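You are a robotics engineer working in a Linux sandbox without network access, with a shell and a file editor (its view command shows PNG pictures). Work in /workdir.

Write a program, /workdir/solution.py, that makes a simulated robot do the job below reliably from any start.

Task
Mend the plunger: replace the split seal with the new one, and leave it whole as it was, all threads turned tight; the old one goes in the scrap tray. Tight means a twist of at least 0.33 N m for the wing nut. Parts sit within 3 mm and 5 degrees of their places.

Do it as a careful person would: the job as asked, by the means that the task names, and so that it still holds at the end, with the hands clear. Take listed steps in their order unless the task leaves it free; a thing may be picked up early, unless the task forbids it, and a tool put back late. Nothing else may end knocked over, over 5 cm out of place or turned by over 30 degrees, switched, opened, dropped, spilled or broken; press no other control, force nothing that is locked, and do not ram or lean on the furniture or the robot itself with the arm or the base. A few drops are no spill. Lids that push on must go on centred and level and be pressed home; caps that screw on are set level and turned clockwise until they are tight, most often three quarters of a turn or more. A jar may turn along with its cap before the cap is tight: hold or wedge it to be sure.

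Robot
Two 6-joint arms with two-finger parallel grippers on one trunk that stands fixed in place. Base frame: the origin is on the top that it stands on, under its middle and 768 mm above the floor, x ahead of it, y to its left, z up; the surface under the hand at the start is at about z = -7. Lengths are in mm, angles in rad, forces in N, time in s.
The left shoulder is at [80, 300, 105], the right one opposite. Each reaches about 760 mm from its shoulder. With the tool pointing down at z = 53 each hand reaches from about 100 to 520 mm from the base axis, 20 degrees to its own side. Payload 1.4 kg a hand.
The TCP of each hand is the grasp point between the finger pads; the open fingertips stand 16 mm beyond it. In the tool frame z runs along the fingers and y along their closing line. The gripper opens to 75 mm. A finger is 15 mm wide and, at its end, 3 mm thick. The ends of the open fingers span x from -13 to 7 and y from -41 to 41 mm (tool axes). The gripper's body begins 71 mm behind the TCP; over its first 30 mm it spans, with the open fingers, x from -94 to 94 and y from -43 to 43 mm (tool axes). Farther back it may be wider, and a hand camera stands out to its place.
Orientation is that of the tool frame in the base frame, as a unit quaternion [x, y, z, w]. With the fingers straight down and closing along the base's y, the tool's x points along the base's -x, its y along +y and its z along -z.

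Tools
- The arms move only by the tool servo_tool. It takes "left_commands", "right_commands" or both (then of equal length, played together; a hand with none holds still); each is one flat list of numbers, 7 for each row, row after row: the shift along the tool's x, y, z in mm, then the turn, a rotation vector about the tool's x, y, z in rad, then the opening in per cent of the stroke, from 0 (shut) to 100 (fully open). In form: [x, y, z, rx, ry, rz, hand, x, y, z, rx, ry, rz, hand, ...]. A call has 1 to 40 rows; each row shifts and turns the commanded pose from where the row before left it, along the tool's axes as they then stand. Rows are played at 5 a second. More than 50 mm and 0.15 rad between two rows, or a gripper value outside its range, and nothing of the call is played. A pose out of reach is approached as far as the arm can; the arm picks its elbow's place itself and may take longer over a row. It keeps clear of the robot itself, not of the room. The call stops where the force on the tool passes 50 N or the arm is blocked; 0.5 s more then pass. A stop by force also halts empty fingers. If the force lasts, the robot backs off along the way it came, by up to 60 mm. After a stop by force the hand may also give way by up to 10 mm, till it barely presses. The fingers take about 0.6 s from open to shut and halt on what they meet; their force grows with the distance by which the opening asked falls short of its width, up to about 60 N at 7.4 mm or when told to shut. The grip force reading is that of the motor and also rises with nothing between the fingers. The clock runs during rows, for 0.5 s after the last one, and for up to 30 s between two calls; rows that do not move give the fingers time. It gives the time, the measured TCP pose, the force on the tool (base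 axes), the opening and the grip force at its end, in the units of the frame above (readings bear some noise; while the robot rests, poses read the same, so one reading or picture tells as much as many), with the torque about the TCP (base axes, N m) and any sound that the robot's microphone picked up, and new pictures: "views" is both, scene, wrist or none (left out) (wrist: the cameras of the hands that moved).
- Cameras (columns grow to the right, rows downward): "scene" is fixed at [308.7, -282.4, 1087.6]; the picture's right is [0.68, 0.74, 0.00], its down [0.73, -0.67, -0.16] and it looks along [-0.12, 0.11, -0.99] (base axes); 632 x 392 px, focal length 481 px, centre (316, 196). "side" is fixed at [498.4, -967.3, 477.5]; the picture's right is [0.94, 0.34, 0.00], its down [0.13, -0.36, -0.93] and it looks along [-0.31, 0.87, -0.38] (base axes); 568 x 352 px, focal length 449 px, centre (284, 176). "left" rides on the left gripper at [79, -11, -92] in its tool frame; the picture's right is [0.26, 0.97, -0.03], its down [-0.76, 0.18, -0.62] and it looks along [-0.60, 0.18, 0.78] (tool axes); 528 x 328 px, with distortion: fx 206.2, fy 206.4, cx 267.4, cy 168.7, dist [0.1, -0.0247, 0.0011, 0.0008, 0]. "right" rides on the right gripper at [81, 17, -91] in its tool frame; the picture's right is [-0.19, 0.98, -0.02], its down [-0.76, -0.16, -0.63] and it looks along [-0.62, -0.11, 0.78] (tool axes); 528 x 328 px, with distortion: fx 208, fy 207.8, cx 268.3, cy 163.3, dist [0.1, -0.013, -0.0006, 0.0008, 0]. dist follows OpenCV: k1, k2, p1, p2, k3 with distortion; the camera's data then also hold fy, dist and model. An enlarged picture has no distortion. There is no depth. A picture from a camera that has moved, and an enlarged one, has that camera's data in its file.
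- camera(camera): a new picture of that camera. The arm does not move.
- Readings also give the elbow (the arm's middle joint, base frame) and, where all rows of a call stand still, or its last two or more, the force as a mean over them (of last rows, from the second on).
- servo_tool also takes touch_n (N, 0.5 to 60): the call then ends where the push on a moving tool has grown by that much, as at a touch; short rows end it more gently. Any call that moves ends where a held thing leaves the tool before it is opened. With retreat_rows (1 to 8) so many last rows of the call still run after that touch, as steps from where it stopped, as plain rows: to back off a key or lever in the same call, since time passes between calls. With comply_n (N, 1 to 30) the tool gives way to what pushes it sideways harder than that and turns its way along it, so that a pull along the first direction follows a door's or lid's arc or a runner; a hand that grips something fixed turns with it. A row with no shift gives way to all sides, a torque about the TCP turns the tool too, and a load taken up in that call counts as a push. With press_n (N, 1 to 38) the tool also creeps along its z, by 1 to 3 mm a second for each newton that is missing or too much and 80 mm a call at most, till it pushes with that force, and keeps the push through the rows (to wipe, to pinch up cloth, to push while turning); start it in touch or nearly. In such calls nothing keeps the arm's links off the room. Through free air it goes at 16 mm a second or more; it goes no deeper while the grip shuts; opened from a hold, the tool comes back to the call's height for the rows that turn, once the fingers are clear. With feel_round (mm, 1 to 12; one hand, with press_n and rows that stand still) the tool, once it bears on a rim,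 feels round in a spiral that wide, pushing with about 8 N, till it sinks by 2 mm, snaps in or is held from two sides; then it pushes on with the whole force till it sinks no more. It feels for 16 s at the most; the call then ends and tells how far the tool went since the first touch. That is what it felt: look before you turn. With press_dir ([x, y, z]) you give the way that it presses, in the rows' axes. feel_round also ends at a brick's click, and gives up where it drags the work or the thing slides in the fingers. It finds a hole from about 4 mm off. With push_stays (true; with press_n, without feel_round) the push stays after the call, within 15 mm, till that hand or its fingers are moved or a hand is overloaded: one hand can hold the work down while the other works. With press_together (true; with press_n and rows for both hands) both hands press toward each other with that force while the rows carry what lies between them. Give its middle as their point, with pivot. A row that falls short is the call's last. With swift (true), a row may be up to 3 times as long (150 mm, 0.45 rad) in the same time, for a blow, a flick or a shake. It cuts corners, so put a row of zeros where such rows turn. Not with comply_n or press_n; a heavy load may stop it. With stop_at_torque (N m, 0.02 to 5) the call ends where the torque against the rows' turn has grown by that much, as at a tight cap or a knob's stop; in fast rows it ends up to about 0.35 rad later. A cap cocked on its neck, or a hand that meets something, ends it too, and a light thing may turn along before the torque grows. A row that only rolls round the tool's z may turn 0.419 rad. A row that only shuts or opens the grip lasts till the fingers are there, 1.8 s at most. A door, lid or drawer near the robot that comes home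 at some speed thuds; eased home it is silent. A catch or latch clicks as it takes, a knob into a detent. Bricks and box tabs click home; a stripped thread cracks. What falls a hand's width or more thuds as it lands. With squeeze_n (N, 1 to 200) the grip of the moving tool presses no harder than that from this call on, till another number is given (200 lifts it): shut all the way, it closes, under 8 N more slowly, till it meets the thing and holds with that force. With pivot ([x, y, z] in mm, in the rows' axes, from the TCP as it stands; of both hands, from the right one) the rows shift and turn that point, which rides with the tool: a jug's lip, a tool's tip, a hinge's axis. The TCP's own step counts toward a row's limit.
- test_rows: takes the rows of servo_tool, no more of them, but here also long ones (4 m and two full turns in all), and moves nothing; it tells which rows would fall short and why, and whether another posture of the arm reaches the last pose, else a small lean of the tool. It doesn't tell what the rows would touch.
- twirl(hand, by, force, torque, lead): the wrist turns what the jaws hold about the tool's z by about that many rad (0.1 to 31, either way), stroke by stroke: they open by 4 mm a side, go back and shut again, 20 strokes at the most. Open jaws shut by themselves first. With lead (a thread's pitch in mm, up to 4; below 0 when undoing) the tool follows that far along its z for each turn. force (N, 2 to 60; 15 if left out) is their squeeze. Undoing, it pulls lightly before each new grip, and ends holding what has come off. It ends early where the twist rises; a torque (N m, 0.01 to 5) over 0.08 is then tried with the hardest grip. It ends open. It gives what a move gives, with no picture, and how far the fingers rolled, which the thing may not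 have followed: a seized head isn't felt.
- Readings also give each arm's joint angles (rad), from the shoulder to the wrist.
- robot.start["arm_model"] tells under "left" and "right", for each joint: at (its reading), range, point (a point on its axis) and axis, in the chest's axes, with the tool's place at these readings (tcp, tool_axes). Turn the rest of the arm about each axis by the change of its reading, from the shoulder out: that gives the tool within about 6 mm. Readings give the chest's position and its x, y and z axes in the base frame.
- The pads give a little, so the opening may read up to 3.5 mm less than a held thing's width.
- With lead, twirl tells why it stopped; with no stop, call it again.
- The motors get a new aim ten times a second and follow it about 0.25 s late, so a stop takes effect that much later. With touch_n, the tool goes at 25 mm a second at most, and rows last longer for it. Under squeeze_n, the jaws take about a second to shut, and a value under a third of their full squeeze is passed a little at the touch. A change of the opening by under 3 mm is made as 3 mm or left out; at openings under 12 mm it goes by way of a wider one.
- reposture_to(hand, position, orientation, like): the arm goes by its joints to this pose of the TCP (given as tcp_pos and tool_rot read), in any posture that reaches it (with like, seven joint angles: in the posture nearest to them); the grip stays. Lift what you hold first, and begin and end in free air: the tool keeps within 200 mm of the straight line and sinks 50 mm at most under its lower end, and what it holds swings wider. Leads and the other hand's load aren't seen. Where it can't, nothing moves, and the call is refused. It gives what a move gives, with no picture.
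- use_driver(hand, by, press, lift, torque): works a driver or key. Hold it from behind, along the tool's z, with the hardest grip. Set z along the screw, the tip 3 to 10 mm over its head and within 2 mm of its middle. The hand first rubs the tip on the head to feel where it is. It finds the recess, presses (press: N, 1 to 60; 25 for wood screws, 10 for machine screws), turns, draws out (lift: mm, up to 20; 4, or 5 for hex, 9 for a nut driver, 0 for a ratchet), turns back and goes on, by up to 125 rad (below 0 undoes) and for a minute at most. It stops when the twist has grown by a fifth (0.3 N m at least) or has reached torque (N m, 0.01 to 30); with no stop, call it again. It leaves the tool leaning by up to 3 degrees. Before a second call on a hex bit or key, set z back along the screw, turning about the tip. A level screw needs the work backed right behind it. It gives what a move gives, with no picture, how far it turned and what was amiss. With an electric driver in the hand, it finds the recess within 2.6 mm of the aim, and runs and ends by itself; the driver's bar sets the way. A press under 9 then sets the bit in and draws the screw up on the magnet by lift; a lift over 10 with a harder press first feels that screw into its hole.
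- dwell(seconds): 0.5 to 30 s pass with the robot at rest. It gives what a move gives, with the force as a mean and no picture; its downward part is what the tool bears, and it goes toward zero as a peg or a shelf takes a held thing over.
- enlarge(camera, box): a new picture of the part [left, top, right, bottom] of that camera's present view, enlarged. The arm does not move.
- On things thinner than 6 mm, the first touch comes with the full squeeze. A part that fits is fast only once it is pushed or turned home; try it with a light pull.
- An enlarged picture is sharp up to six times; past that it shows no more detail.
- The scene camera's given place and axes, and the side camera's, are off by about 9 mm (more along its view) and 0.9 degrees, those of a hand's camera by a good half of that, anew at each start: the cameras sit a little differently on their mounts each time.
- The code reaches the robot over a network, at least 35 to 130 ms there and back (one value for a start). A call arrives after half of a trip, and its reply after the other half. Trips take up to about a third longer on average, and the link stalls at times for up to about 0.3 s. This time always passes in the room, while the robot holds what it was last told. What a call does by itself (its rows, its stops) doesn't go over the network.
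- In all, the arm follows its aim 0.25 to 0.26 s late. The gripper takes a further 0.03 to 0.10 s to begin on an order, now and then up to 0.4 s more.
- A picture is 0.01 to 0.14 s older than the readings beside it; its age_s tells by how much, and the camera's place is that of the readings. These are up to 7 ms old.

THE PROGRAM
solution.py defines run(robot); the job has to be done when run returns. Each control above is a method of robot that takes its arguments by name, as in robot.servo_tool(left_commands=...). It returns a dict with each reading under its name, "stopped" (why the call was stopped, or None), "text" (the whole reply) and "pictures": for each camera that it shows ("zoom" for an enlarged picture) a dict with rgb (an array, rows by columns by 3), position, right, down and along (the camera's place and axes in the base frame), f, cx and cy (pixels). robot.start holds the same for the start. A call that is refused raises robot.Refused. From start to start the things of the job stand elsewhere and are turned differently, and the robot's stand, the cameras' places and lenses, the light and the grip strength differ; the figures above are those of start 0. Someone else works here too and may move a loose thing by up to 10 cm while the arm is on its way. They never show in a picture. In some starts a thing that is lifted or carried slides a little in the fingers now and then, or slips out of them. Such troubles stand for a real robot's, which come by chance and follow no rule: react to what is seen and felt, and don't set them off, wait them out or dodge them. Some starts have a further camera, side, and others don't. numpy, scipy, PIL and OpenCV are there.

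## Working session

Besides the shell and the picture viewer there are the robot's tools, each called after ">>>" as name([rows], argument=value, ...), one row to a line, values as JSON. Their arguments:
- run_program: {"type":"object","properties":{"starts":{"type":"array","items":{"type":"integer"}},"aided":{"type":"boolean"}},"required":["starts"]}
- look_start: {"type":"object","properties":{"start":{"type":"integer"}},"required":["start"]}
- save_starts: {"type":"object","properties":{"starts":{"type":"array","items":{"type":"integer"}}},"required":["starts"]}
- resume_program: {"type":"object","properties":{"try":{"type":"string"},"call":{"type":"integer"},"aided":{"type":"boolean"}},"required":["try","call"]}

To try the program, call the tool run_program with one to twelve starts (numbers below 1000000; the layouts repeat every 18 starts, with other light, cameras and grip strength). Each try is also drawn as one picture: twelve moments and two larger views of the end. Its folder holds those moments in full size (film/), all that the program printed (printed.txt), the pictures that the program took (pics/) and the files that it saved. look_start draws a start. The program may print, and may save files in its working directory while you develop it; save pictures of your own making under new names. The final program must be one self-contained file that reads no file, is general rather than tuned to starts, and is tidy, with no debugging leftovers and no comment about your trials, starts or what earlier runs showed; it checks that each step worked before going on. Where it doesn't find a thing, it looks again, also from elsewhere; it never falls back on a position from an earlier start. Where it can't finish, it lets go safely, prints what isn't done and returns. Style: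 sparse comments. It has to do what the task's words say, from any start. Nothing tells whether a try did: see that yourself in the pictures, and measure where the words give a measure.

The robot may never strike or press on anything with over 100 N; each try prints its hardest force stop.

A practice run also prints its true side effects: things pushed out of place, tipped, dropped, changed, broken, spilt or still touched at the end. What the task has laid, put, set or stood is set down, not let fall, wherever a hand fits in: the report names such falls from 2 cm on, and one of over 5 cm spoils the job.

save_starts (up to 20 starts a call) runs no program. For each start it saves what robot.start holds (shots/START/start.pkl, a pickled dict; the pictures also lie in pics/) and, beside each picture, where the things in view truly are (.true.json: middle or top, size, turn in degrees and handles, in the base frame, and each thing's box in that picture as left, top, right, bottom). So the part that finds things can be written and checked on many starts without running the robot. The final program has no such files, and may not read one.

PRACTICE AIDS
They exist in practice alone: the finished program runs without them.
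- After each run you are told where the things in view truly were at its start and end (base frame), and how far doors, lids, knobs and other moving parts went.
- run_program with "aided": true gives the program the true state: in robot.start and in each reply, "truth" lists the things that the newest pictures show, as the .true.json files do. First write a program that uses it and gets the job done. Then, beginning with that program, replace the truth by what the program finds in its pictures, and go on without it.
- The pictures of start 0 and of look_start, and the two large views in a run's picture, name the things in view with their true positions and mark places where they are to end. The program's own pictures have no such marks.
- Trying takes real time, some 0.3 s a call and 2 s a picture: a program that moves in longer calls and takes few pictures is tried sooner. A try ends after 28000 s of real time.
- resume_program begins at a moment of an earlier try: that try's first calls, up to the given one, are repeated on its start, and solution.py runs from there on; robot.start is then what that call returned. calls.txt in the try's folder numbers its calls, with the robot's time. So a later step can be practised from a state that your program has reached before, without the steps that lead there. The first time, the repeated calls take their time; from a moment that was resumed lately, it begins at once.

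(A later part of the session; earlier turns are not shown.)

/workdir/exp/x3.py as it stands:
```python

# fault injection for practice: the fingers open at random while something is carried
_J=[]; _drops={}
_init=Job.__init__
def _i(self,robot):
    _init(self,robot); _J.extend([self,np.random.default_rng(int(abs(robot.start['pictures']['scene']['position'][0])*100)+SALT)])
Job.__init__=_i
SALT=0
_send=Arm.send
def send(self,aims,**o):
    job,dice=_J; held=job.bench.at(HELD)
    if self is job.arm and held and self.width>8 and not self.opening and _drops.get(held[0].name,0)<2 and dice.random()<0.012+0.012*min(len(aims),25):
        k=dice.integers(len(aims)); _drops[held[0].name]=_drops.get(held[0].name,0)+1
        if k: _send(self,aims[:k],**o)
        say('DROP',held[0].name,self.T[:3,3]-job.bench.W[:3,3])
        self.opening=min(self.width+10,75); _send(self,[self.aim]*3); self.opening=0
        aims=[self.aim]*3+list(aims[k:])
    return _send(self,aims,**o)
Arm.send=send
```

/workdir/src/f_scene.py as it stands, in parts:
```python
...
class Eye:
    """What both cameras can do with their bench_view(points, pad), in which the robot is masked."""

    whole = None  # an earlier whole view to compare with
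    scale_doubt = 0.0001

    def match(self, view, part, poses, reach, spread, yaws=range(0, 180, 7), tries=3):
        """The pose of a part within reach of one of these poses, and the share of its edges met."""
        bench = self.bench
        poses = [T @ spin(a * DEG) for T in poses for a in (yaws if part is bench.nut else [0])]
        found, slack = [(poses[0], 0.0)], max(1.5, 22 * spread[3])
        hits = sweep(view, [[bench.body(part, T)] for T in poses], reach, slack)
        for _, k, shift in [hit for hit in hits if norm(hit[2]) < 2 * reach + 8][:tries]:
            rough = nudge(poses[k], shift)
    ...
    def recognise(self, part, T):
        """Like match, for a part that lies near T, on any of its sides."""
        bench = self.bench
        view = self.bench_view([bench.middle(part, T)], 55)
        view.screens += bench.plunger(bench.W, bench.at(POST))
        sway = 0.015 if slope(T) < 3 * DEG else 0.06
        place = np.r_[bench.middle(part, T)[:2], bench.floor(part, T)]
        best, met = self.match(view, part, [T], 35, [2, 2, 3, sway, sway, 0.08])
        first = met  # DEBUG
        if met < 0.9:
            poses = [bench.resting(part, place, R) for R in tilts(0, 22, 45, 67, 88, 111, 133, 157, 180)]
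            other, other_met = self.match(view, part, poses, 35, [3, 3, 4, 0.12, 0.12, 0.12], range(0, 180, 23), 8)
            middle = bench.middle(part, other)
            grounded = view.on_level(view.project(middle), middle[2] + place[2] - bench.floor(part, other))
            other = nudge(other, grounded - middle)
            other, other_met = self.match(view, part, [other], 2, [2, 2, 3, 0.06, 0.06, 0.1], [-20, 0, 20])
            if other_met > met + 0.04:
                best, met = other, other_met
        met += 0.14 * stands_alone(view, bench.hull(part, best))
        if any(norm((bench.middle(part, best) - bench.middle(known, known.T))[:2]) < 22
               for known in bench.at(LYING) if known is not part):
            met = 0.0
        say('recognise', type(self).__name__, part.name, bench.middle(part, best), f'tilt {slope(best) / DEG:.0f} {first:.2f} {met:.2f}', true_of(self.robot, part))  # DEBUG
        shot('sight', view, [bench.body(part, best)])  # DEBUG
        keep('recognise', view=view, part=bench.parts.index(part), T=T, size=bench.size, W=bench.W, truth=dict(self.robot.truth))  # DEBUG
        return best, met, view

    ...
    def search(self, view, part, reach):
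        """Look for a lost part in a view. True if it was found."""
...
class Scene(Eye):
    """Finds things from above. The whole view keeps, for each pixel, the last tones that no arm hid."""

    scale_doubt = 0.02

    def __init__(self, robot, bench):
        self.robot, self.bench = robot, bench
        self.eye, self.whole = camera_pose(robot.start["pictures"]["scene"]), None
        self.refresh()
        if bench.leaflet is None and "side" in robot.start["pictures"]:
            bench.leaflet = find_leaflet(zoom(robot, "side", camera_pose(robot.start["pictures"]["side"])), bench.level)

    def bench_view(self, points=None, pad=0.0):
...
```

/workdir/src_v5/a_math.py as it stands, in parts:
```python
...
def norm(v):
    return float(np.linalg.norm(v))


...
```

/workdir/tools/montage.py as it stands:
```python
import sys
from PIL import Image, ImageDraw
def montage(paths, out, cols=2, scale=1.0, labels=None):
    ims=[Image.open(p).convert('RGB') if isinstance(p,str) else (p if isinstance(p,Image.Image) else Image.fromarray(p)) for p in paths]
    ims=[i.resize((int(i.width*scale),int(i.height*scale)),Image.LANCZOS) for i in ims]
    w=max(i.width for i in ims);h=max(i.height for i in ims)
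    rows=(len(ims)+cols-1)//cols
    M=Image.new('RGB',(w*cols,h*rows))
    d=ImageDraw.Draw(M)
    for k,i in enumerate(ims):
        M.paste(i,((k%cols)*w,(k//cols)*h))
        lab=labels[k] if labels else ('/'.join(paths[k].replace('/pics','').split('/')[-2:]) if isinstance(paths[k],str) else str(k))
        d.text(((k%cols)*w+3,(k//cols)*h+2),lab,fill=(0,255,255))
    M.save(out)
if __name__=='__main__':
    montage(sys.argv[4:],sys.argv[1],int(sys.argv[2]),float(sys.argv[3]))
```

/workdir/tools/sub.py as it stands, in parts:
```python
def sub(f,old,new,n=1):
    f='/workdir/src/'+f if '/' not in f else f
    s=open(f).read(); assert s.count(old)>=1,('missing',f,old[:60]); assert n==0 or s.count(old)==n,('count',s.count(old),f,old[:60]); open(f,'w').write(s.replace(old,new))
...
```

```bash
cd /workdir && grep -H "^recognise Scene" runs/02[5-9]*/log.txt runs/03[0-7]*/log.txt | python3 -c "
import sys,re,collections,numpy as np
R=collections.defaultdict(list)
for l in sys.stdin:
    m=re.search(r'runs/(.*)/log.txt:recognise (\w+) (.*?) \[(.*?)\] tilt (\d+) ([\d.]+) ([\d.]+) TRUE \[(.*)\] t(\d+)',l)
    if not m: continue
    run,eye,part,p,tilt,first,met,q,true=m.groups()
    if np.linalg.norm((np.array(p.split(),float)-np.array(q.split(','),float))[:2])<25: R[part,int(true)>28].append(f'{tilt}/{true}:{first},{met}')
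for k in sorted(R): print(k,' '.join(R[k]))" | cut -c1-700
```

```text
('follower', False) 0/0:0.82,0.82 0/0:0.85,0.85 1/0:0.86,0.86 0/0:0.83,0.83 0/0:0.88,0.88 0/0:0.85,0.85 1/0:0.92,0.92 163/0:0.78,1.00 167/0:0.81,0.95 1/0:0.83,0.88 0/0:0.89,1.03 162/0:0.85,1.07 1/0:0.89,1.03 0/0:0.90,1.02
('follower', True) 111/109:0.22,0.69 111/111:0.22,0.69 112/110:0.21,0.66 112/110:0.22,0.69 109/108:0.22,0.69 110/107:0.18,0.60 112/111:0.25,0.63 112/111:0.25,0.67 112/111:0.31,0.63 112/111:0.27,0.66 112/111:0.25,0.65 112/111:0.27,0.66
('new seal', False) 1/0:0.95,0.95 0/0:0.96,0.96 0/0:0.83,0.83 1/0:0.96,0.96 1/0:0.97,0.97 0/0:0.95,0.95 0/0:0.95,0.95 0/0:0.96,0.96 0/0:0.95,0.95 1/0:0.96,0.96 1/0:0.98,0.98 1/0:0.98,0.98 1/0:0.95,0.95 0/0:0.98,1.04 0/0:0.96,1.04 0/0:0.94,1.07 0/2:0.53,0.54 0/2:0.52,0.53 0/2:0.52,0.55 1/2:0.50,0.50 0/2:0.51,0.52 0/2:0.52,0.55 0/2:0.52,0.53 0/2:0.51,0.52 0/2:0.51,0.52 0/2:0.51,0.53 1/2:0.50,0.50 0/2:0.52,0.53 0/2:0.53,0.55 0/2:0.51,0.52 0/2:0.51,0.53 0/2:0.51,0.52 0/2:0.50,0.52 0/2:0.51,0.51 0/2:0.52,0.53 0/2:0.51,0.53 1/2:0.50,0.51 0/2:0.52,0.53 0/2:0.52,0.54 0/2:0.53,0.54 1/2:0.52,0.53 0/2:0.51,0.52 0/2:0.51,0.54 1/0:0.95,1.09 0/0:0.95,1.06 1/0:0.96,0.98
('new seal', True) 173/180:0.56,0.69 179/180:0.27,0.83
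('split seal', False) 1/0:0.98,0.98 0/0:0.98,0.98 1/0:0.98,0.98 0/0:0.98,0.98 0/0:0.99,0.99 0/0:0.99,0.99 0/0:0.97,0.97 162/0:0.73,0.00 162/0:0.72,0.00 162/0:0.73,0.00 162/0:0.72,0.00 162/0:0.73,0.00 171/0:0.72,0.00 164/0:0.74,0.00
('split seal', True) 87/87:0.24,0.78 47/47:0.37,0.90
('wing nut', False) 0/0:0.80,0.80 0/0:0.82,0.82 0/0:0.84,0.84 0/0:0.76,0.76 0/0:0.89,0.89 0/0:0.88,0.88 0/0:0.90,0.90 0/0:0.65,0.65 0/0:0.66,0.66 0/0:0.88,0.88 0/0:0.88,0.88 0/0:0.80,0.80 0/0:0.81,0.81 1/0:0.77,0.77 0/0:0.85,0.85 0/0:0.76,0.76 0/0:0.88,0.88 7/0:0.78,0.96
('wing nut', True) 95/90:0.37,0.75 78/80:0.32,0.76 91/80:0.26,0.34 90/90:0.30,0.60 91/90:0.29,0.60 91/90:0.28,0.61 90/90:0.35,0.89 133/131:0.38,0.77 92/90:0.34,0.82 89/90:0.24,0.75 88/90:0.25,0.74 88/90:0.27,0.74 89/90:0.24,0.81 89/90:0.26,0.73 89/90:0.23,0.73 89/90:0.23,0.78 88/90:0.28,0.73 88/90:0.26,0.74 89/90:0.23,0.78 91/90:0.49,0.82 89/90:0.36,0.63 88/90:0.33,0.63 0/180:0.58,0.58 89/90:0.38,0.70 176/180:0.62,0.69 90/90:0.31,0.76 91/90:0.37,0.72 87/90:0.37,0.62 96/90:0.31,0.74 108/90:0.22,0.43 87/90:0.35,0.73 87/90:0.34,0.70 87/90:0.36,0.74 91/90:0.37,0.72 87/90:0.34,0.72 87/90:0.37,0.71 85/90:0.42,0.81
```

```bash
cd /workdir && python3 - <<'E'
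import sys; sys.path.insert(0,'tools')
from sub import *
sub('f_scene.py','''    scale_doubt = 0.0001
''','''    scale_doubt, convincing = 0.0001, 0.9
''')
sub('f_scene.py','''    scale_doubt = 0.02
''','''    scale_doubt, convincing = 0.02, 0.74
''')
sub('f_scene.py','        if met < 0.9:\n','        if met < self.convincing:\n')
E
sed -i 's/^SALT=.*/SALT=7/' exp/x3.py; sh tools/mk.sh exp/x3.py
```

```text
(no output)
```

>>> run_program(starts=[1007,1008,1009,1010,1011,1012,1013,1014,1015,1017,1020,1023], aided=true)

```text
start 1007: the program ran to its end; ended at 767 s after 466 calls; force stops 0; side effects: pump follower was dropped, not set down; picture: runs/039_start1007/film.png
truly, at the start (base frame, mm): new seal middle [521.0, -282.0, 7.0], turned -89.0 degrees; brass follower middle [407.0, -257.0, 85.0], turned -39.0 degrees; wing nut middle [407.0, -257.0, 110.0], turned -93.0 degrees; split seal middle [407.0, -257.0, 77.0], turned -39.0 degrees; pump scrap top [151.0, -115.0, 3.0], turned -42.0 degrees; soap box middle [365.0, 350.0, 26.0], turned -34.0 degrees; mosquito coil box middle [217.0, 463.0, 58.0], turned -1.0 degrees; leaflet middle [640.0, -71.0, 130.0], turned -37.0 degrees; scrap tray middle [151.0, -115.0, 11.0], turned -42.0 degrees
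truly, at the end (base frame, mm): new seal middle [407.0, -257.0, 77.0], turned -24.0 degrees; brass follower middle [407.0, -258.0, 85.0], turned -38.0 degrees; wing nut middle [407.0, -257.0, 108.0], turned 104.0 degrees; split seal middle [149.0, -115.0, 11.0], turned 19.0 degrees; pump scrap top [151.0, -115.0, 3.0], turned -42.0 degrees; soap box middle [365.0, 350.0, 26.0], turned -34.0 degrees; mosquito coil box middle [217.0, 463.0, 58.0], turned -1.0 degrees; scrap tray middle [151.0, -115.0, 11.0], turned -42.0 degrees; leaflet middle [640.0, -71.0, 130.0], turned -37.0 degrees
The plunger is mended.

start 1008: the program ran to its end; ended at 857 s after 456 calls; force stops 0; side effects: none; picture: runs/039_start1008/film.png
truly, at the start (base frame, mm): new seal middle [366.0, -375.0, 2.0], turned -122.0 degrees; brass follower middle [306.0, -184.0, 83.0], turned -48.0 degrees; wing nut middle [306.0, -184.0, 109.0], turned 113.0 degrees; split seal middle [306.0, -184.0, 75.0], turned -48.0 degrees; pump scrap top [123.0, -121.0, -3.0], turned -102.0 degrees; soap box middle [339.0, 490.0, 20.0], turned -7.0 degrees; leaflet middle [497.0, -87.0, 115.0], turned -48.0 degrees; mosquito coil box middle [266.0, 573.0, 58.0], turned -1.0 degrees; scrap tray middle [123.0, -121.0, 5.0], turned -102.0 degrees
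truly, at the end (base frame, mm): new seal middle [305.0, -184.0, 75.0], turned -75.0 degrees; brass follower middle [306.0, -184.0, 83.0], turned -6.0 degrees; wing nut middle [306.0, -184.0, 107.0], turned 16.0 degrees; split seal middle [121.0, -128.0, 6.0], turned -50.0 degrees; pump scrap top [124.0, -127.0, -3.0], turned -102.0 degrees; soap box middle [339.0, 490.0, 20.0], turned -7.0 degrees; scrap tray middle [124.0, -127.0, 5.0], turned -102.0 degrees; mosquito coil box middle [266.0, 573.0, 58.0], turned -1.0 degrees; leaflet middle [497.0, -87.0, 115.0], turned -48.0 degrees
The plunger is mended.

start 1009: the program ran to its end; ended at 748 s after 466 calls; force stops 0; side effects: pump follower was dropped, not set down; picture: runs/039_start1009/film.png
truly, at the start (base frame, mm): new seal middle [407.0, -273.0, 7.0], turned 110.0 degrees; brass follower middle [330.0, -204.0, 86.0], turned -49.0 degrees; wing nut middle [330.0, -204.0, 112.0], turned -64.0 degrees; split seal middle [330.0, -204.0, 78.0], turned -49.0 degrees; pump scrap top [152.0, -166.0, 2.0], turned -38.0 degrees; soap box middle [494.0, 360.0, 27.0], turned -69.0 degrees; mosquito coil box middle [311.0, 490.0, 58.0], turned -70.0 degrees; leaflet middle [553.0, -62.0, 131.0], turned -44.0 degrees; scrap tray middle [152.0, -166.0, 11.0], turned -38.0 degrees
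truly, at the end (base frame, mm): new seal middle [407.0, -273.0, 7.0], turned 110.0 degrees; brass follower middle [307.0, -143.0, 23.0], turned -129.0 degrees; wing nut middle [283.0, -351.0, 8.0], turned -13.0 degrees; split seal middle [330.0, -204.0, 78.0], turned -49.0 degrees; pump scrap top [152.0, -166.0, 2.0], turned -38.0 degrees; soap box middle [494.0, 360.0, 27.0], turned -69.0 degrees; mosquito coil box middle [311.0, 490.0, 58.0], turned -70.0 degrees; scrap tray middle [152.0, -166.0, 11.0], turned -38.0 degrees; leaflet middle [553.0, -62.0, 131.0], turned -44.0 degrees
Gave up, because the place is out of the arm's reach. Not done: take the follower off, put the split seal in the scrap tray, fit the new seal, put the follower back, screw the wing nut tight, withdraw the hand.

start 1010: the program ran to its end; ended at 1392 s after 801 calls; force stops 0; side effects: none; picture: runs/039_start1010/film.png
truly, at the start (base frame, mm): new seal middle [223.0, -180.0, 4.0], turned -10.0 degrees; brass follower middle [212.0, -70.0, 77.0], turned -93.0 degrees; wing nut middle [212.0, -70.0, 99.0], turned -93.0 degrees; split seal middle [212.0, -70.0, 70.0], turned -93.0 degrees; pump scrap top [321.0, -75.0, 0.0], turned -95.0 degrees; pump barrel middle [509.0, -465.0, 140.0], turned -136.0 degrees; leaflet middle [512.0, -70.0, 133.0], turned -94.0 degrees; scrap tray middle [321.0, -75.0, 8.0], turned -95.0 degrees; soap box middle [655.0, 285.0, 24.0], turned -49.0 degrees; mosquito coil box middle [669.0, 434.0, 15.0], turned -56.0 degrees
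truly, at the end (base frame, mm): new seal middle [212.0, -70.0, 70.0], turned 173.0 degrees; brass follower middle [211.0, -69.0, 77.0], turned 38.0 degrees; wing nut middle [212.0, -70.0, 99.0], turned 48.0 degrees; split seal middle [325.0, -72.0, 8.0], turned 39.0 degrees; pump scrap top [321.0, -75.0, 0.0], turned -95.0 degrees; scrap tray middle [321.0, -75.0, 8.0], turned -95.0 degrees; soap box middle [655.0, 285.0, 24.0], turned -49.0 degrees; leaflet middle [512.0, -70.0, 133.0], turned -94.0 degrees; mosquito coil box middle [669.0, 434.0, 15.0], turned -56.0 degrees; pump barrel middle [509.0, -465.0, 140.0], turned -136.0 degrees
The plunger is mended.

start 1011: the program ran to its end; ended at 866 s after 492 calls; force stops 0; side effects: none; picture: runs/039_start1011/film.png
truly, at the start (base frame, mm): new seal middle [255.0, -337.0, 4.0], turned -86.0 degrees; brass follower middle [333.0, -260.0, 96.0], turned -43.0 degrees; wing nut middle [333.0, -260.0, 123.0], turned -43.0 degrees; split seal middle [333.0, -260.0, 86.0], turned -43.0 degrees; pump scrap top [179.0, -171.0, -1.0], turned -23.0 degrees; soap box middle [405.0, 308.0, 26.0], turned -91.0 degrees; leaflet middle [536.0, -181.0, 130.0], turned -35.0 degrees; mosquito coil box middle [201.0, 444.0, 68.0], turned -56.0 degrees; scrap tray middle [179.0, -171.0, 8.0], turned -23.0 degrees
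truly, at the end (base frame, mm): new seal middle [333.0, -260.0, 86.0], turned -10.0 degrees; brass follower middle [333.0, -260.0, 96.0], turned -37.0 degrees; wing nut middle [333.0, -260.0, 123.0], turned 92.0 degrees; split seal middle [181.0, -170.0, 8.0], turned 6.0 degrees; pump scrap top [179.0, -171.0, -1.0], turned -23.0 degrees; soap box middle [405.0, 308.0, 26.0], turned -91.0 degrees; mosquito coil box middle [201.0, 444.0, 68.0], turned -56.0 degrees; scrap tray middle [179.0, -171.0, 8.0], turned -23.0 degrees; leaflet middle [536.0, -181.0, 130.0], turned -35.0 degrees
The plunger is mended.

start 1012: the program ran to its end; ended at 1059 s after 549 calls; force stops 0; side effects: none; picture: runs/039_start1012/film.png
truly, at the start (base frame, mm): new seal middle [307.0, -172.0, 2.0], turned -49.0 degrees; brass follower middle [207.0, -196.0, 77.0], turned -88.0 degrees; wing nut middle [207.0, -196.0, 99.0], turned -88.0 degrees; split seal middle [207.0, -196.0, 69.0], turned -88.0 degrees; pump scrap top [242.0, -22.0, -3.0], turned -61.0 degrees; leaflet middle [475.0, -217.0, 119.0], turned -90.0 degrees; mosquito coil box middle [565.0, 345.0, 46.0], turned -131.0 degrees; soap box middle [597.0, 208.0, 19.0], turned -129.0 degrees; scrap tray middle [242.0, -22.0, 5.0], turned -61.0 degrees; pump barrel middle [569.0, -591.0, 113.0], turned -98.0 degrees
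truly, at the end (base frame, mm): new seal middle [207.0, -197.0, 69.0], turned -90.0 degrees; brass follower middle [207.0, -196.0, 77.0], turned -86.0 degrees; wing nut middle [207.0, -196.0, 99.0], turned -62.0 degrees; split seal middle [242.0, -21.0, 5.0], turned 118.0 degrees; pump scrap top [242.0, -22.0, -3.0], turned -61.0 degrees; mosquito coil box middle [565.0, 345.0, 46.0], turned -131.0 degrees; soap box middle [597.0, 208.0, 19.0], turned -129.0 degrees; leaflet middle [475.0, -217.0, 119.0], turned -90.0 degrees; scrap tray middle [242.0, -22.0, 5.0], turned -61.0 degrees; pump barrel middle [569.0, -591.0, 113.0], turned -98.0 degrees
The plunger is mended.

start 1013: the program ran to its end; ended at 422 s after 252 calls; force stops 0; side effects: the hand isn't clear of pump cup old; picture: runs/039_start1013/film.png
truly, at the start (base frame, mm): new seal middle [408.0, -297.0, 1.0], turned 65.0 degrees; brass follower middle [337.0, -205.0, 83.0], turned -46.0 degrees; wing nut middle [337.0, -205.0, 107.0], turned 31.0 degrees; split seal middle [337.0, -205.0, 74.0], turned -46.0 degrees; pump scrap top [185.0, -127.0, -3.0], turned -13.0 degrees; soap box middle [415.0, 374.0, 26.0], turned 3.0 degrees; mosquito coil box middle [303.0, 506.0, 59.0], turned -83.0 degrees; leaflet middle [550.0, -96.0, 132.0], turned -34.0 degrees; scrap tray middle [185.0, -127.0, 7.0], turned -13.0 degrees
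truly, at the end (base frame, mm): new seal middle [408.0, -297.0, 1.0], turned 65.0 degrees; brass follower middle [235.0, -285.0, 6.0], turned -105.0 degrees; wing nut middle [304.0, -372.0, 3.0], turned -17.0 degrees; split seal middle [373.0, -470.0, 6.0], turned -105.0 degrees; pump scrap top [374.0, -432.0, -3.0], turned -118.0 degrees; scrap tray middle [374.0, -432.0, 7.0], turned -118.0 degrees; soap box middle [415.0, 374.0, 26.0], turned 3.0 degrees; mosquito coil box middle [303.0, 506.0, 59.0], turned -83.0 degrees; leaflet middle [550.0, -96.0, 132.0], turned -34.0 degrees
Gave up, because the place is out of the arm's reach. Not done: put the split seal in the scrap tray, fit the new seal, put the follower back, screw the wing nut tight, withdraw the hand.

start 1014: the program ran to its end; ended at 721 s after 381 calls; force stops 0; side effects: none; picture: runs/039_start1014/film.png
truly, at the start (base frame, mm): new seal middle [341.0, -170.0, 2.0], turned 161.0 degrees; brass follower middle [239.0, -45.0, 76.0], turned -90.0 degrees; wing nut middle [239.0, -45.0, 100.0], turned -68.0 degrees; split seal middle [239.0, -45.0, 69.0], turned -90.0 degrees; pump scrap top [320.0, 218.0, -2.0], turned -112.0 degrees; scrap tray middle [320.0, 218.0, 6.0], turned -112.0 degrees; leaflet middle [584.0, -58.0, 117.0], turned -111.0 degrees; pump barrel middle [625.0, -525.0, 121.0], turned -97.0 degrees; soap box middle [729.0, 265.0, 11.0], turned -148.0 degrees; mosquito coil box middle [719.0, 430.0, 58.0], turned -1.0 degrees
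truly, at the end (base frame, mm): new seal middle [239.0, -45.0, 69.0], turned 167.0 degrees; brass follower middle [239.0, -46.0, 76.0], turned -96.0 degrees; wing nut middle [239.0, -45.0, 98.0], turned -15.0 degrees; split seal middle [319.0, 220.0, 6.0], turned 24.0 degrees; pump scrap top [322.0, 221.0, -2.0], turned -112.0 degrees; scrap tray middle [322.0, 221.0, 6.0], turned -112.0 degrees; leaflet middle [584.0, -58.0, 117.0], turned -111.0 degrees
The plunger is mended.

start 1015: the program ran to its end; ended at 945 s after 552 calls; force stops 0; side effects: none; picture: runs/039_start1015/film.png
truly, at the start (base frame, mm): new seal middle [200.0, -369.0, 0.0], turned 62.0 degrees; brass follower middle [201.0, -237.0, 68.0], turned -95.0 degrees; wing nut middle [201.0, -237.0, 90.0], turned 130.0 degrees; split seal middle [201.0, -237.0, 61.0], turned -95.0 degrees; pump scrap top [143.0, -47.0, -4.0], turned -74.0 degrees; leaflet middle [515.0, -340.0, 108.0], turned -110.0 degrees; mosquito coil box middle [706.0, 285.0, 48.0], turned -96.0 degrees; soap box middle [636.0, 110.0, 18.0], turned -67.0 degrees; scrap tray middle [143.0, -47.0, 4.0], turned -74.0 degrees
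truly, at the end (base frame, mm): new seal middle [201.0, -238.0, 61.0], turned 178.0 degrees; brass follower middle [201.0, -237.0, 68.0], turned -112.0 degrees; wing nut middle [201.0, -237.0, 88.0], turned 37.0 degrees; split seal middle [143.0, -45.0, 4.0], turned -47.0 degrees; pump scrap top [141.0, -44.0, -4.0], turned -73.0 degrees; mosquito coil box middle [706.0, 285.0, 48.0], turned -96.0 degrees; soap box middle [636.0, 110.0, 18.0], turned -67.0 degrees; leaflet middle [515.0, -340.0, 108.0], turned -110.0 degrees; scrap tray middle [141.0, -44.0, 4.0], turned -73.0 degrees
The plunger is mended.

start 1017: the program ran to its end; ended at 320 s after 185 calls; force stops 0; side effects: pump nut was dropped, not set down; picture: runs/039_start1017/film.png
truly, at the start (base frame, mm): new seal middle [113.0, -106.0, 8.0], turned 170.0 degrees; brass follower middle [256.0, -82.0, 82.0], turned -89.0 degrees; wing nut middle [256.0, -82.0, 104.0], turned 1.0 degrees; split seal middle [256.0, -82.0, 74.0], turned -89.0 degrees; pump scrap top [312.0, 199.0, 3.0], turned -89.0 degrees; scrap tray middle [312.0, 199.0, 12.0], turned -89.0 degrees; leaflet middle [519.0, 37.0, 138.0], turned -95.0 degrees; soap box middle [692.0, 252.0, 28.0], turned -138.0 degrees; mosquito coil box middle [719.0, 347.0, 65.0], turned -47.0 degrees; pump barrel middle [653.0, -501.0, 122.0], turned -138.0 degrees
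truly, at the end (base frame, mm): new seal middle [113.0, -106.0, 8.0], turned 170.0 degrees; brass follower middle [256.0, -82.0, 82.0], turned -89.0 degrees; wing nut middle [250.0, -253.0, 8.0], turned -90.0 degrees; split seal middle [256.0, -82.0, 74.0], turned -89.0 degrees; pump scrap top [312.0, 199.0, 3.0], turned -89.0 degrees; scrap tray middle [312.0, 199.0, 12.0], turned -89.0 degrees; leaflet middle [519.0, 37.0, 138.0], turned -95.0 degrees; soap box middle [692.0, 252.0, 28.0], turned -138.0 degrees; mosquito coil box middle [719.0, 347.0, 65.0], turned -47.0 degrees; pump barrel middle [653.0, -501.0, 122.0], turned -138.0 degrees
Gave up, because the arm cannot reach. Not done: take the wing nut off, take the follower off, put the split seal in the scrap tray, fit the new seal, put the follower back, screw the wing nut tight, withdraw the hand.

start 1020: the program ran to its end; ended at 938 s after 533 calls; force stops 0; side effects: none; picture: runs/039_start1020/film.png
truly, at the start (base frame, mm): new seal middle [153.0, -182.0, 7.0], turned -8.0 degrees; brass follower middle [103.0, -88.0, 79.0], turned 96.0 degrees; wing nut middle [103.0, -88.0, 101.0], turned 96.0 degrees; split seal middle [103.0, -88.0, 72.0], turned 96.0 degrees; pump scrap top [186.0, -391.0, 2.0], turned 118.0 degrees; scrap tray middle [186.0, -391.0, 10.0], turned 118.0 degrees
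truly, at the end (base frame, mm): new seal middle [103.0, -89.0, 72.0], turned 94.0 degrees; brass follower middle [103.0, -89.0, 80.0], turned 111.0 degrees; wing nut middle [103.0, -88.0, 101.0], turned 89.0 degrees; split seal middle [187.0, -389.0, 10.0], turned 42.0 degrees; pump scrap top [186.0, -390.0, 2.0], turned 118.0 degrees; scrap tray middle [186.0, -390.0, 10.0], turned 118.0 degrees
The plunger is mended.

start 1023: the program ran to its end; ended at 1137 s after 630 calls; force stops 0; side effects: none; picture: runs/039_start1023/film.png
truly, at the start (base frame, mm): new seal middle [282.0, 64.0, 0.0], turned -24.0 degrees; brass follower middle [347.0, 213.0, 81.0], turned -135.0 degrees; wing nut middle [347.0, 213.0, 106.0], turned -57.0 degrees; split seal middle [347.0, 213.0, 72.0], turned -135.0 degrees; pump scrap top [456.0, 494.0, -5.0], turned -158.0 degrees; pump barrel middle [244.0, -425.0, 120.0], turned 144.0 degrees; scrap tray middle [456.0, 494.0, 5.0], turned -158.0 degrees; leaflet middle [625.0, 84.0, 125.0], turned -125.0 degrees
truly, at the end (base frame, mm): new seal middle [348.0, 213.0, 72.0], turned 1.0 degrees; brass follower middle [347.0, 213.0, 81.0], turned -161.0 degrees; wing nut middle [347.0, 213.0, 105.0], turned -116.0 degrees; split seal middle [460.0, 500.0, 4.0], turned -31.0 degrees; pump scrap top [459.0, 498.0, -5.0], turned -157.0 degrees; pump barrel middle [244.0, -425.0, 120.0], turned 144.0 degrees; scrap tray middle [459.0, 498.0, 6.0], turned -157.0 degrees; leaflet middle [625.0, 84.0, 125.0], turned -125.0 degrees
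The plunger is mended.
```

```bash
cd /workdir; grep -c DROP runs/039*/log.txt | tr '\n' ' '; cat tools/ev.sh; for s in 1009 1013 1017; do echo == $s; grep -nE "TROUBLE|DROP|ERROR" runs/039_start$s/log.txt | cut -c1-110 | head -14; done
```

```text
runs/039_start1007/log.txt:4 runs/039_start1008/log.txt:4 runs/039_start1009/log.txt:1 runs/039_start1010/log.txt:7 runs/039_start1011/log.txt:5 runs/039_start1012/log.txt:5 runs/039_start1013/log.txt:2 runs/039_start1014/log.txt:3 runs/039_start1015/log.txt:5 runs/039_start1017/log.txt:2 runs/039_start1020/log.txt:6 runs/039_start1023/log.txt:7 # ev.sh RUN from to : events only (with call numbers)
awk -v a=$2 -v b=$3 '/^   #/{n=substr($1,2)+0; next} n>=a&&n<=b{print n, $0}' /workdir/runs/$1/log.txt | sed -E 's/(\[|[ -])([0-9]+)\.[0-9]*(\]| +-?[0-9]+\.[0-9]*\]| +-?[0-9]+\.[0-9]* +-?[0-9]+\.[0-9]* *\])/\1\2\3/g; s/\.0([],])/\1/g; s/recognise /rec /; s/HandCamera/hand/; s/ +/ /g' | cut -c1-${4:-150}
== 1009
151:DROP follower [-24.31  55.75 193.82]
154:TROUBLE the follower has slipped
176:TROUBLE the follower is not where it should lie
196:TROUBLE the follower is not where it should lie
225:TROUBLE the follower is not where it should lie
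305:TROUBLE the follower is nowhere to be seen
385:TROUBLE the follower is nowhere to be seen
455:TROUBLE the place is out of the arm's reach
458:TROUBLE the place is out of the arm's reach
== 1013
132:DROP wing nut [ -27.88 -168.02   17.87]
186:DROP split seal [-70.91  53.85 171.65]
193:TROUBLE the split seal has slipped
230:TROUBLE the place is out of the arm's reach
235:TROUBLE the place is out of the arm's reach
240:TROUBLE the place is out of the arm's reach
245:TROUBLE the place is out of the arm's reach
250:TROUBLE the place is out of the arm's reach
255:TROUBLE the place is out of the arm's reach
260:TROUBLE the place is out of the arm's reach
== 1017
137:DROP wing nut [ 18.08 -39.94 169.26]
140:TROUBLE the wing nut has slipped
171:DROP wing nut [  31.11 -173.85   84.65]
174:TROUBLE the wing nut has slipped
180:TROUBLE the arm cannot reach
185:TROUBLE the arm cannot reach
190:TROUBLE the arm cannot reach
195:TROUBLE the arm cannot reach
200:TROUBLE the arm cannot reach
205:TROUBLE the arm cannot reach
```

```bash
cd /workdir && sed -n '193,231p' runs/039_start1013/log.txt | grep -v "settle<" | cut -c1-170 | sed -E 's/err=\[[^]]*\]//; s/T=\[[^]]*\]//'; echo; sed -n '160,186p' runs/039_start1017/log.txt | grep -v "settle<" | sed -E 's/T=\[[^]]*\]//' | cut -c1-190; echo; sh tools/ev.sh 039_start1009 150 215 130; ls runs/039_start1009/*.jpg | sed -n '22,50p' | xargs -n1 basename | tr '\n' ' ';  ls runs/039_start1013/*.jpg | tail -22 | xargs -n1 basename | tr '\n' ' '
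```

```text
TROUBLE the split seal has slipped
   #177 t=338 recover<attempt n=1 p=[ 194.9 -124.9   69.9] roll=0  F=[-0.4  0.5 -0.3]  w=0.0 g=42.9   
   #178 t=339 jaws<recover n=2 p=[ 194.9 -124.9   69.9] roll=0  F=[ 0.5 -0.2  1.2]  w=0.0 g=43.4   
   #179 t=340 rise<recover n=2 p=[ 193.8 -125.6   72.4] roll=0  F=[-0.5  0.  -0.4]  w=0.0 g=43.1   
choose [ 348.24 -206.15  158.64] 0 58 15
travel [ 347.71 -206.32  158.63] 272 21
   #182 t=345 travel<over_post n=21 p=[ 347.9 -206.   158.7] roll=0  F=[2.2 1.1 0.9]  w=75.1 g=0.0   
inspect split seal on the post [0.3 -0.8 -0.2 | 0.1 -0.2 -0.3] 0.86 0.20 off seat [-0.0 0.1 0.2 | 0.0 0.0 -0.0] tilt 0 TRUE [217.0, -114.0, 6.0] t0
choose [ 213.21 -428.66  178.  ] 0 509 38
travel [ 212.14 -427.76  177.94] 84 14
   #186 t=352 travel<stand_aside n=14 p=[ 212.7 -427.6  177. ] roll=-0  F=[0.5 0.2 0.9]  w=75.1 g=0.0   
recognise Scene split seal [ 228.82 -115.64    5.4 ] tilt 1 1.00 1.00 TRUE [217.0, -114.0, 6.0] t0
choose [ 228.82 -115.63   16.5 ] 28 647 121
travel [ 228.82 -115.63   50.31] 681 24
   #191 t=360 travel<pick_up n=24 p=[ 228.6 -114.6   51.8] roll=28  F=[-0.3  0.6  1.2]  w=72.1 g=0.0   
recognise HandCamera split seal [ 229.39 -112.42   11.14] tilt 1 0.94 0.94 TRUE [217.0, -114.0, 6.0] t0
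warmth split seal 0.14102376
choose [ 229.39 -112.42   22.24] 28 607 121
   #194 t=361 pick_up<take n=1 p=[ 228.6 -112.8   44.3] roll=28  F=[ 0.9 -0.6  1.5]  w=72.1 g=0.0   
   #202 t=374 jaws<close_on n=2 p=[ 228.9 -112.7   21.8] roll=28  F=[ 1.1  1.5 -0.4]  w=56.4 g=33.3 {'squeeze_n': 
   #203 t=375 rise<pick_up n=5 p=[ 229.  -112.9   43.4] roll=29  F=[-0.5  0.3 -2.8]  w=56.4 g=33.5   
held split seal [-1.7 0.9 0.5 | 0.6 -0.6 -0.0] tilt 1 0.99 TRUE [216.0, -113.0, 27.0] t0
choose [ 194.68 -125.07   18.81] 0 222 15
travel [ 194.68 -125.07   88.81] 102 8
   #207 t=379 travel<over_tray n=8 p=[ 195.5 -125.2   86.3] roll=1  F=[ 1.   0.8 -1.9]  w=56.2 g=33.0   
tray [126.21 -51.75  -3.  ] 150.0 (117, 129) 0.9547271057352485
choose [127.76 -52.32  18.81] 15 305 15
travel [127.76 -52.32  88.81] 36 6
   #211 t=381 travel<over_tray n=6 p=[132.  -57.7  89.8] roll=16  F=[ 1.7 -3.  -2.2]  w=56.2 g=32.7   
tray [ 32.86 -38.93  -3.  ] 6.000000000000001 (117, 129) 0.9532589351657842
TROUBLE the place is out of the arm's reach
   #213 t=383 recover<attempt n=1 p=[131.4 -58.7  90. ] roll=17  F=[ 0.9 -1.9 -1.5]  w=56.2 g=32.3   

   #151 t=293 jaws<close_on n=2 p=[ 296.6 -252.3   14.4] roll=2 err=[0.6 -1.7 0.5 | -0.6 -0.3 0.1] F=[0.5 0.1 2.9]  w=35.3 g=32.5 {'squeeze_n': 40.0}  
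   #152 t=295 rise<pick_up n=5 p=[ 295.4 -251.1   32.4] roll=1 err=[-0.6 -0.4 -6.5 | -0.4 0.3 -0.1] F=[ 0.7 -0.6 -1. ]  w=35.3 g=32.6   
held wing nut [-0.1 -1.9 -0.1 | 7.2 1.5 -1.3] tilt 84 0.89 TRUE [289.0, -253.0, 25.0] t90
choose [ 324.7  -247.19   20.88] 91 488 54
park lean 45.0 room [ 90.15  95.66 104.28  98.45 103.6  121.17 132.55 109.27  84.54 108.33 142.96  99.99]
travel [ 324.7  -247.19   45.88] 187 26
   #156 t=298 travel<park n=15 p=[ 292.1 -255.5   83.3] roll=14 err=[-5.4 6.6 4.7 | -29.7 6.8 -38.5] F=[-0.9 -0.2  0.4]  w=0.0 g=27.2  stopped in row 6 (right hand): the held thing left the 
DROP wing nut [  31.11 -173.85   84.65]
   #157 t=300 travel<park n=3 p=[ 292.1 -255.7   83.4] roll=14 err=[0.0 -0.2 0.1 | 0.1 0.0 -0.1] F=[ 0.2  0.2 -0.1]  w=10.1 g=0.1   
   #158 t=304 travel<park n=20 p=[ 324.3 -247.4   46.6] roll=91 err=[-0.4 -0.2 0.8 | 0.0 -0.1 0.2] F=[-0.6  0.2  0.1]  w=0.0 g=31.9   
TROUBLE the wing nut has slipped
   #159 t=305 recover<attempt n=1 p=[ 324.3 -247.4   46.6] roll=91 err=[0.0 0.0 0.1 | 0.0 0.0 -0.0] F=[-0.5  0.  -0.1]  w=0.0 g=31.6   
   #160 t=306 jaws<recover n=2 p=[ 324.3 -247.4   46.6] roll=91 err=[0.0 0.0 0.1 | 0.0 0.0 -0.0] F=[0.  0.6 0.5]  w=0.0 g=32.0   
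   #161 t=308 rise<recover n=7 p=[ 323.8 -247.6   69.7] roll=91 err=[-0.5 -0.1 -2.1 | -0.0 0.2 -0.1] F=[ 0.9 -0.4 -0.5]  w=0.0 g=31.9   
choose [ 128.4  -487.84  179.68] 0 916 38
travel [ 128.02 -486.79  179.64] 162 27
TROUBLE the arm cannot reach
   #164 t=310 recover<attempt n=1 p=[ 324.  -247.7   69.6] roll=91 err=[0.2 -0.0 -0.0 | -0.0 0.0 0.0] F=[ 0.3  0.5 -0.7]  w=75.0 g=0.0   
   #165 t=310 rise<recover n=1 p=[ 323.3 -247.4   70.2] roll=91 err=[-0.4 0.3 -1.8 | 0.1 0.3 0.0] F=[-0.8  0.8 -1. ]  w=75.0 g=0.0   
choose [ 128.4  -487.84  179.68] 0 845 38
travel [ 128.02 -486.79  179.64] 162 27
TROUBLE the arm cannot reach
   #168 t=312 recover<attempt n=1 p=[ 323.6 -247.3   69.8] roll=91 err=[0.3 0.2 -0.4 | -0.0 -0.2 0.0] F=[ 0.6 -0.6  0.4]  w=75.0 g=0.1   

158 rec hand follower [ 310 -146.49 32.99] tilt 47 0.27 0.38 TRUE [307, -143, 23] t180
158 TROUBLE the follower is not where it should lie
161 choose [ 330 -200.94 165. ] 45 33 15
161 travel [ 330 -200.94 165. ] 469 26
164 inspect follower on the post [0.5 -1.3 -0.4 | 0 -0.1 -0.4] 0.82 0.40 off seat [-1.5 -1.8 3.2 | 2 -0.6 0] tilt 2 TRUE [307, -14
164 choose [ 233 -400. 179.97] 0 450 38
164 travel [ 232 -399.44 179.94] 78 13
168 rec Scene follower [ 310 -142.68 25.48] tilt 160 0.44 0.81 TRUE [307, -143, 23] t180
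168 rec Scene follower [ 283 -342.38 16.51] tilt 154 0.26 0.00 TRUE [307, -143, 23] t180
168 rec Scene follower [378 -20.9 22.89] tilt 75 0.28 0.54 TRUE [307, -143, 23] t180
168 rec Scene follower [356 -1.27 22.85] tilt 76 0.14 0.43 TRUE [307, -143, 23] t180
168 rec Scene follower [371 46.01 16.36] tilt 107 0.08 0.28 TRUE [307, -143, 23] t180
168 rec Scene follower [ 205 -160.37 19.6 ] tilt 96 0.14 0.55 TRUE [307, -143, 23] t180
168 choose [ 308 -143.36 45.95] 105 2541 161
168 travel [ 308 -143.36 80.52] 356 24
178 rec hand follower [ 311 -138.84 32.02] tilt 35 0.26 0.40 TRUE [307, -143, 23] t180
178 TROUBLE the follower is not where it should lie
181 choose [ 330 -200.94 165. ] -45 33 15
181 travel [ 330 -200.94 165. ] 558 40
184 inspect follower on the post [-0.6 0.8 -0.0 | -0 -0.0 -0.1] 0.85 0.34 off seat [-0.1 2.4 10.8 | -1 0.5 0] tilt 2 TRUE [307, -1
184 choose [ 233 -400. 179.97] 0 458 38
184 travel [ 232 -399.44 179.94] 78 13
188 rec Scene follower [ 310 -142.68 25.48] tilt 160 0.44 0.81 TRUE [307, -143, 23] t180
188 rec Scene follower [ 283 -342.41 16.5 ] tilt 154 0.26 0.00 TRUE [307, -143, 23] t180
188 rec Scene follower [356 -0.52 22.56] tilt 76 0.12 0.49 TRUE [307, -143, 23] t180
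188 rec Scene follower [398 -24.46 23.56] tilt 71 0.28 0.59 TRUE [307, -143, 23] t180
188 rec Scene follower [375 51.49 17.12] tilt 104 0.06 0.26 TRUE [307, -143, 23] t180
188 rec Scene follower [398 81.71 20.99] tilt 77 0.16 0.22 TRUE [307, -143, 23] t180
188 choose [ 59 -500. 179.97] 0 970 38
188 travel [ 59 -498.88 179.94] 78 13
198 rec Scene follower [ 307 -141.48 21.55] tilt 179 0.43 0.83 TRUE [307, -143, 23] t180
198 rec Scene follower [ 65 -273.22 23.68] tilt 74 0.18 0.42 TRUE [307, -143, 23] t180
198 rec Scene follower [ 286 -347.75 21.04] tilt 87 0.26 0.00 TRUE [307, -143, 23] t180
198 rec Scene follower [353 2.19 22.45] tilt 76 0.15 0.40 TRUE [307, -143, 23] t180
198 rec Scene follower [ 206 -161.83 20.07] tilt 96 0.16 0.62 TRUE [307, -143, 23] t180
198 rec Scene follower [ 212 -170.67 18.1 ] tilt 143 0.23 0.34 TRUE [307, -143, 23] t180
198 choose [ 302 -135.2 39.6 ] -89 2312 460
198 travel [ 302 -135.2 65.61] 789 34
208 rec hand follower [ 313 -151.81 20.99] tilt 179 0.37 0.37 TRUE [307, -143, 23] t180
208 TROUBLE the follower is not where it should lie
211 choose [ 330 -200.94 165. ] 15 57 15
211 travel [ 330 -201.03 165. ] 1080 61
215 inspect follower on the post [0.4 -0.8 -0.1 | 0 -0.1 -0.1] 0.80 0.37 off seat [-0.0 0.1 -0.0 | 0 0.0 -0] tilt 0 TRUE [307, -14
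215 choose [ 233 -400. 179.97] 0 470 38
215 travel [ 232 -399.44 179.94] 78 13
v022_119_sight.jpg v023_123_inspect.jpg v024_131_held.jpg v025_132_clings.jpg v026_144_inspect.jpg v027_148_marks.jpg v028_149_sight.jpg v029_150_sight.jpg v030_151_sight.jpg v031_152_sight.jpg v032_153_sight.jpg v033_154_sight.jpg v034_159_sight.jpg v035_165_inspect.jpg v036_169_marks.jpg v037_170_sight.jpg v038_171_sight.jpg v039_172_sight.jpg v040_173_sight.jpg v041_174_sight.jpg v042_175_sight.jpg v043_179_sight.jpg v044_185_inspect.jpg v045_189_marks.jpg v046_190_sight.jpg v047_191_sight.jpg v048_192_sight.jpg v049_193_sight.jpg v050_194_sight.jpg v027_143_clings.jpg v028_154_sight.jpg v029_155_clings.jpg v030_159_inspect.jpg v031_167_held.jpg v032_173_tray.jpg v033_183_inspect.jpg v034_187_marks.jpg v035_188_sight.jpg v036_192_sight.jpg v037_204_held.jpg v038_208_tray.jpg v039_212_tray.jpg v040_216_held.jpg v041_220_held.jpg v042_224_held.jpg v043_228_held.jpg v044_232_held.jpg v045_236_held.jpg v046_240_held.jpg v047_251_sight.jpg v048_252_sight.jpg 
```

```bash
cd /workdir && python3 tools/montage.py view/m.png 3 0.8 runs/039_start1013/v03{2,8,9}_*tray.jpg runs/039_start1009/v034* runs/039_start1009/v043* $(ls runs/039_start1009/v*_209_sight.jpg)
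```

```text
(no output)
```

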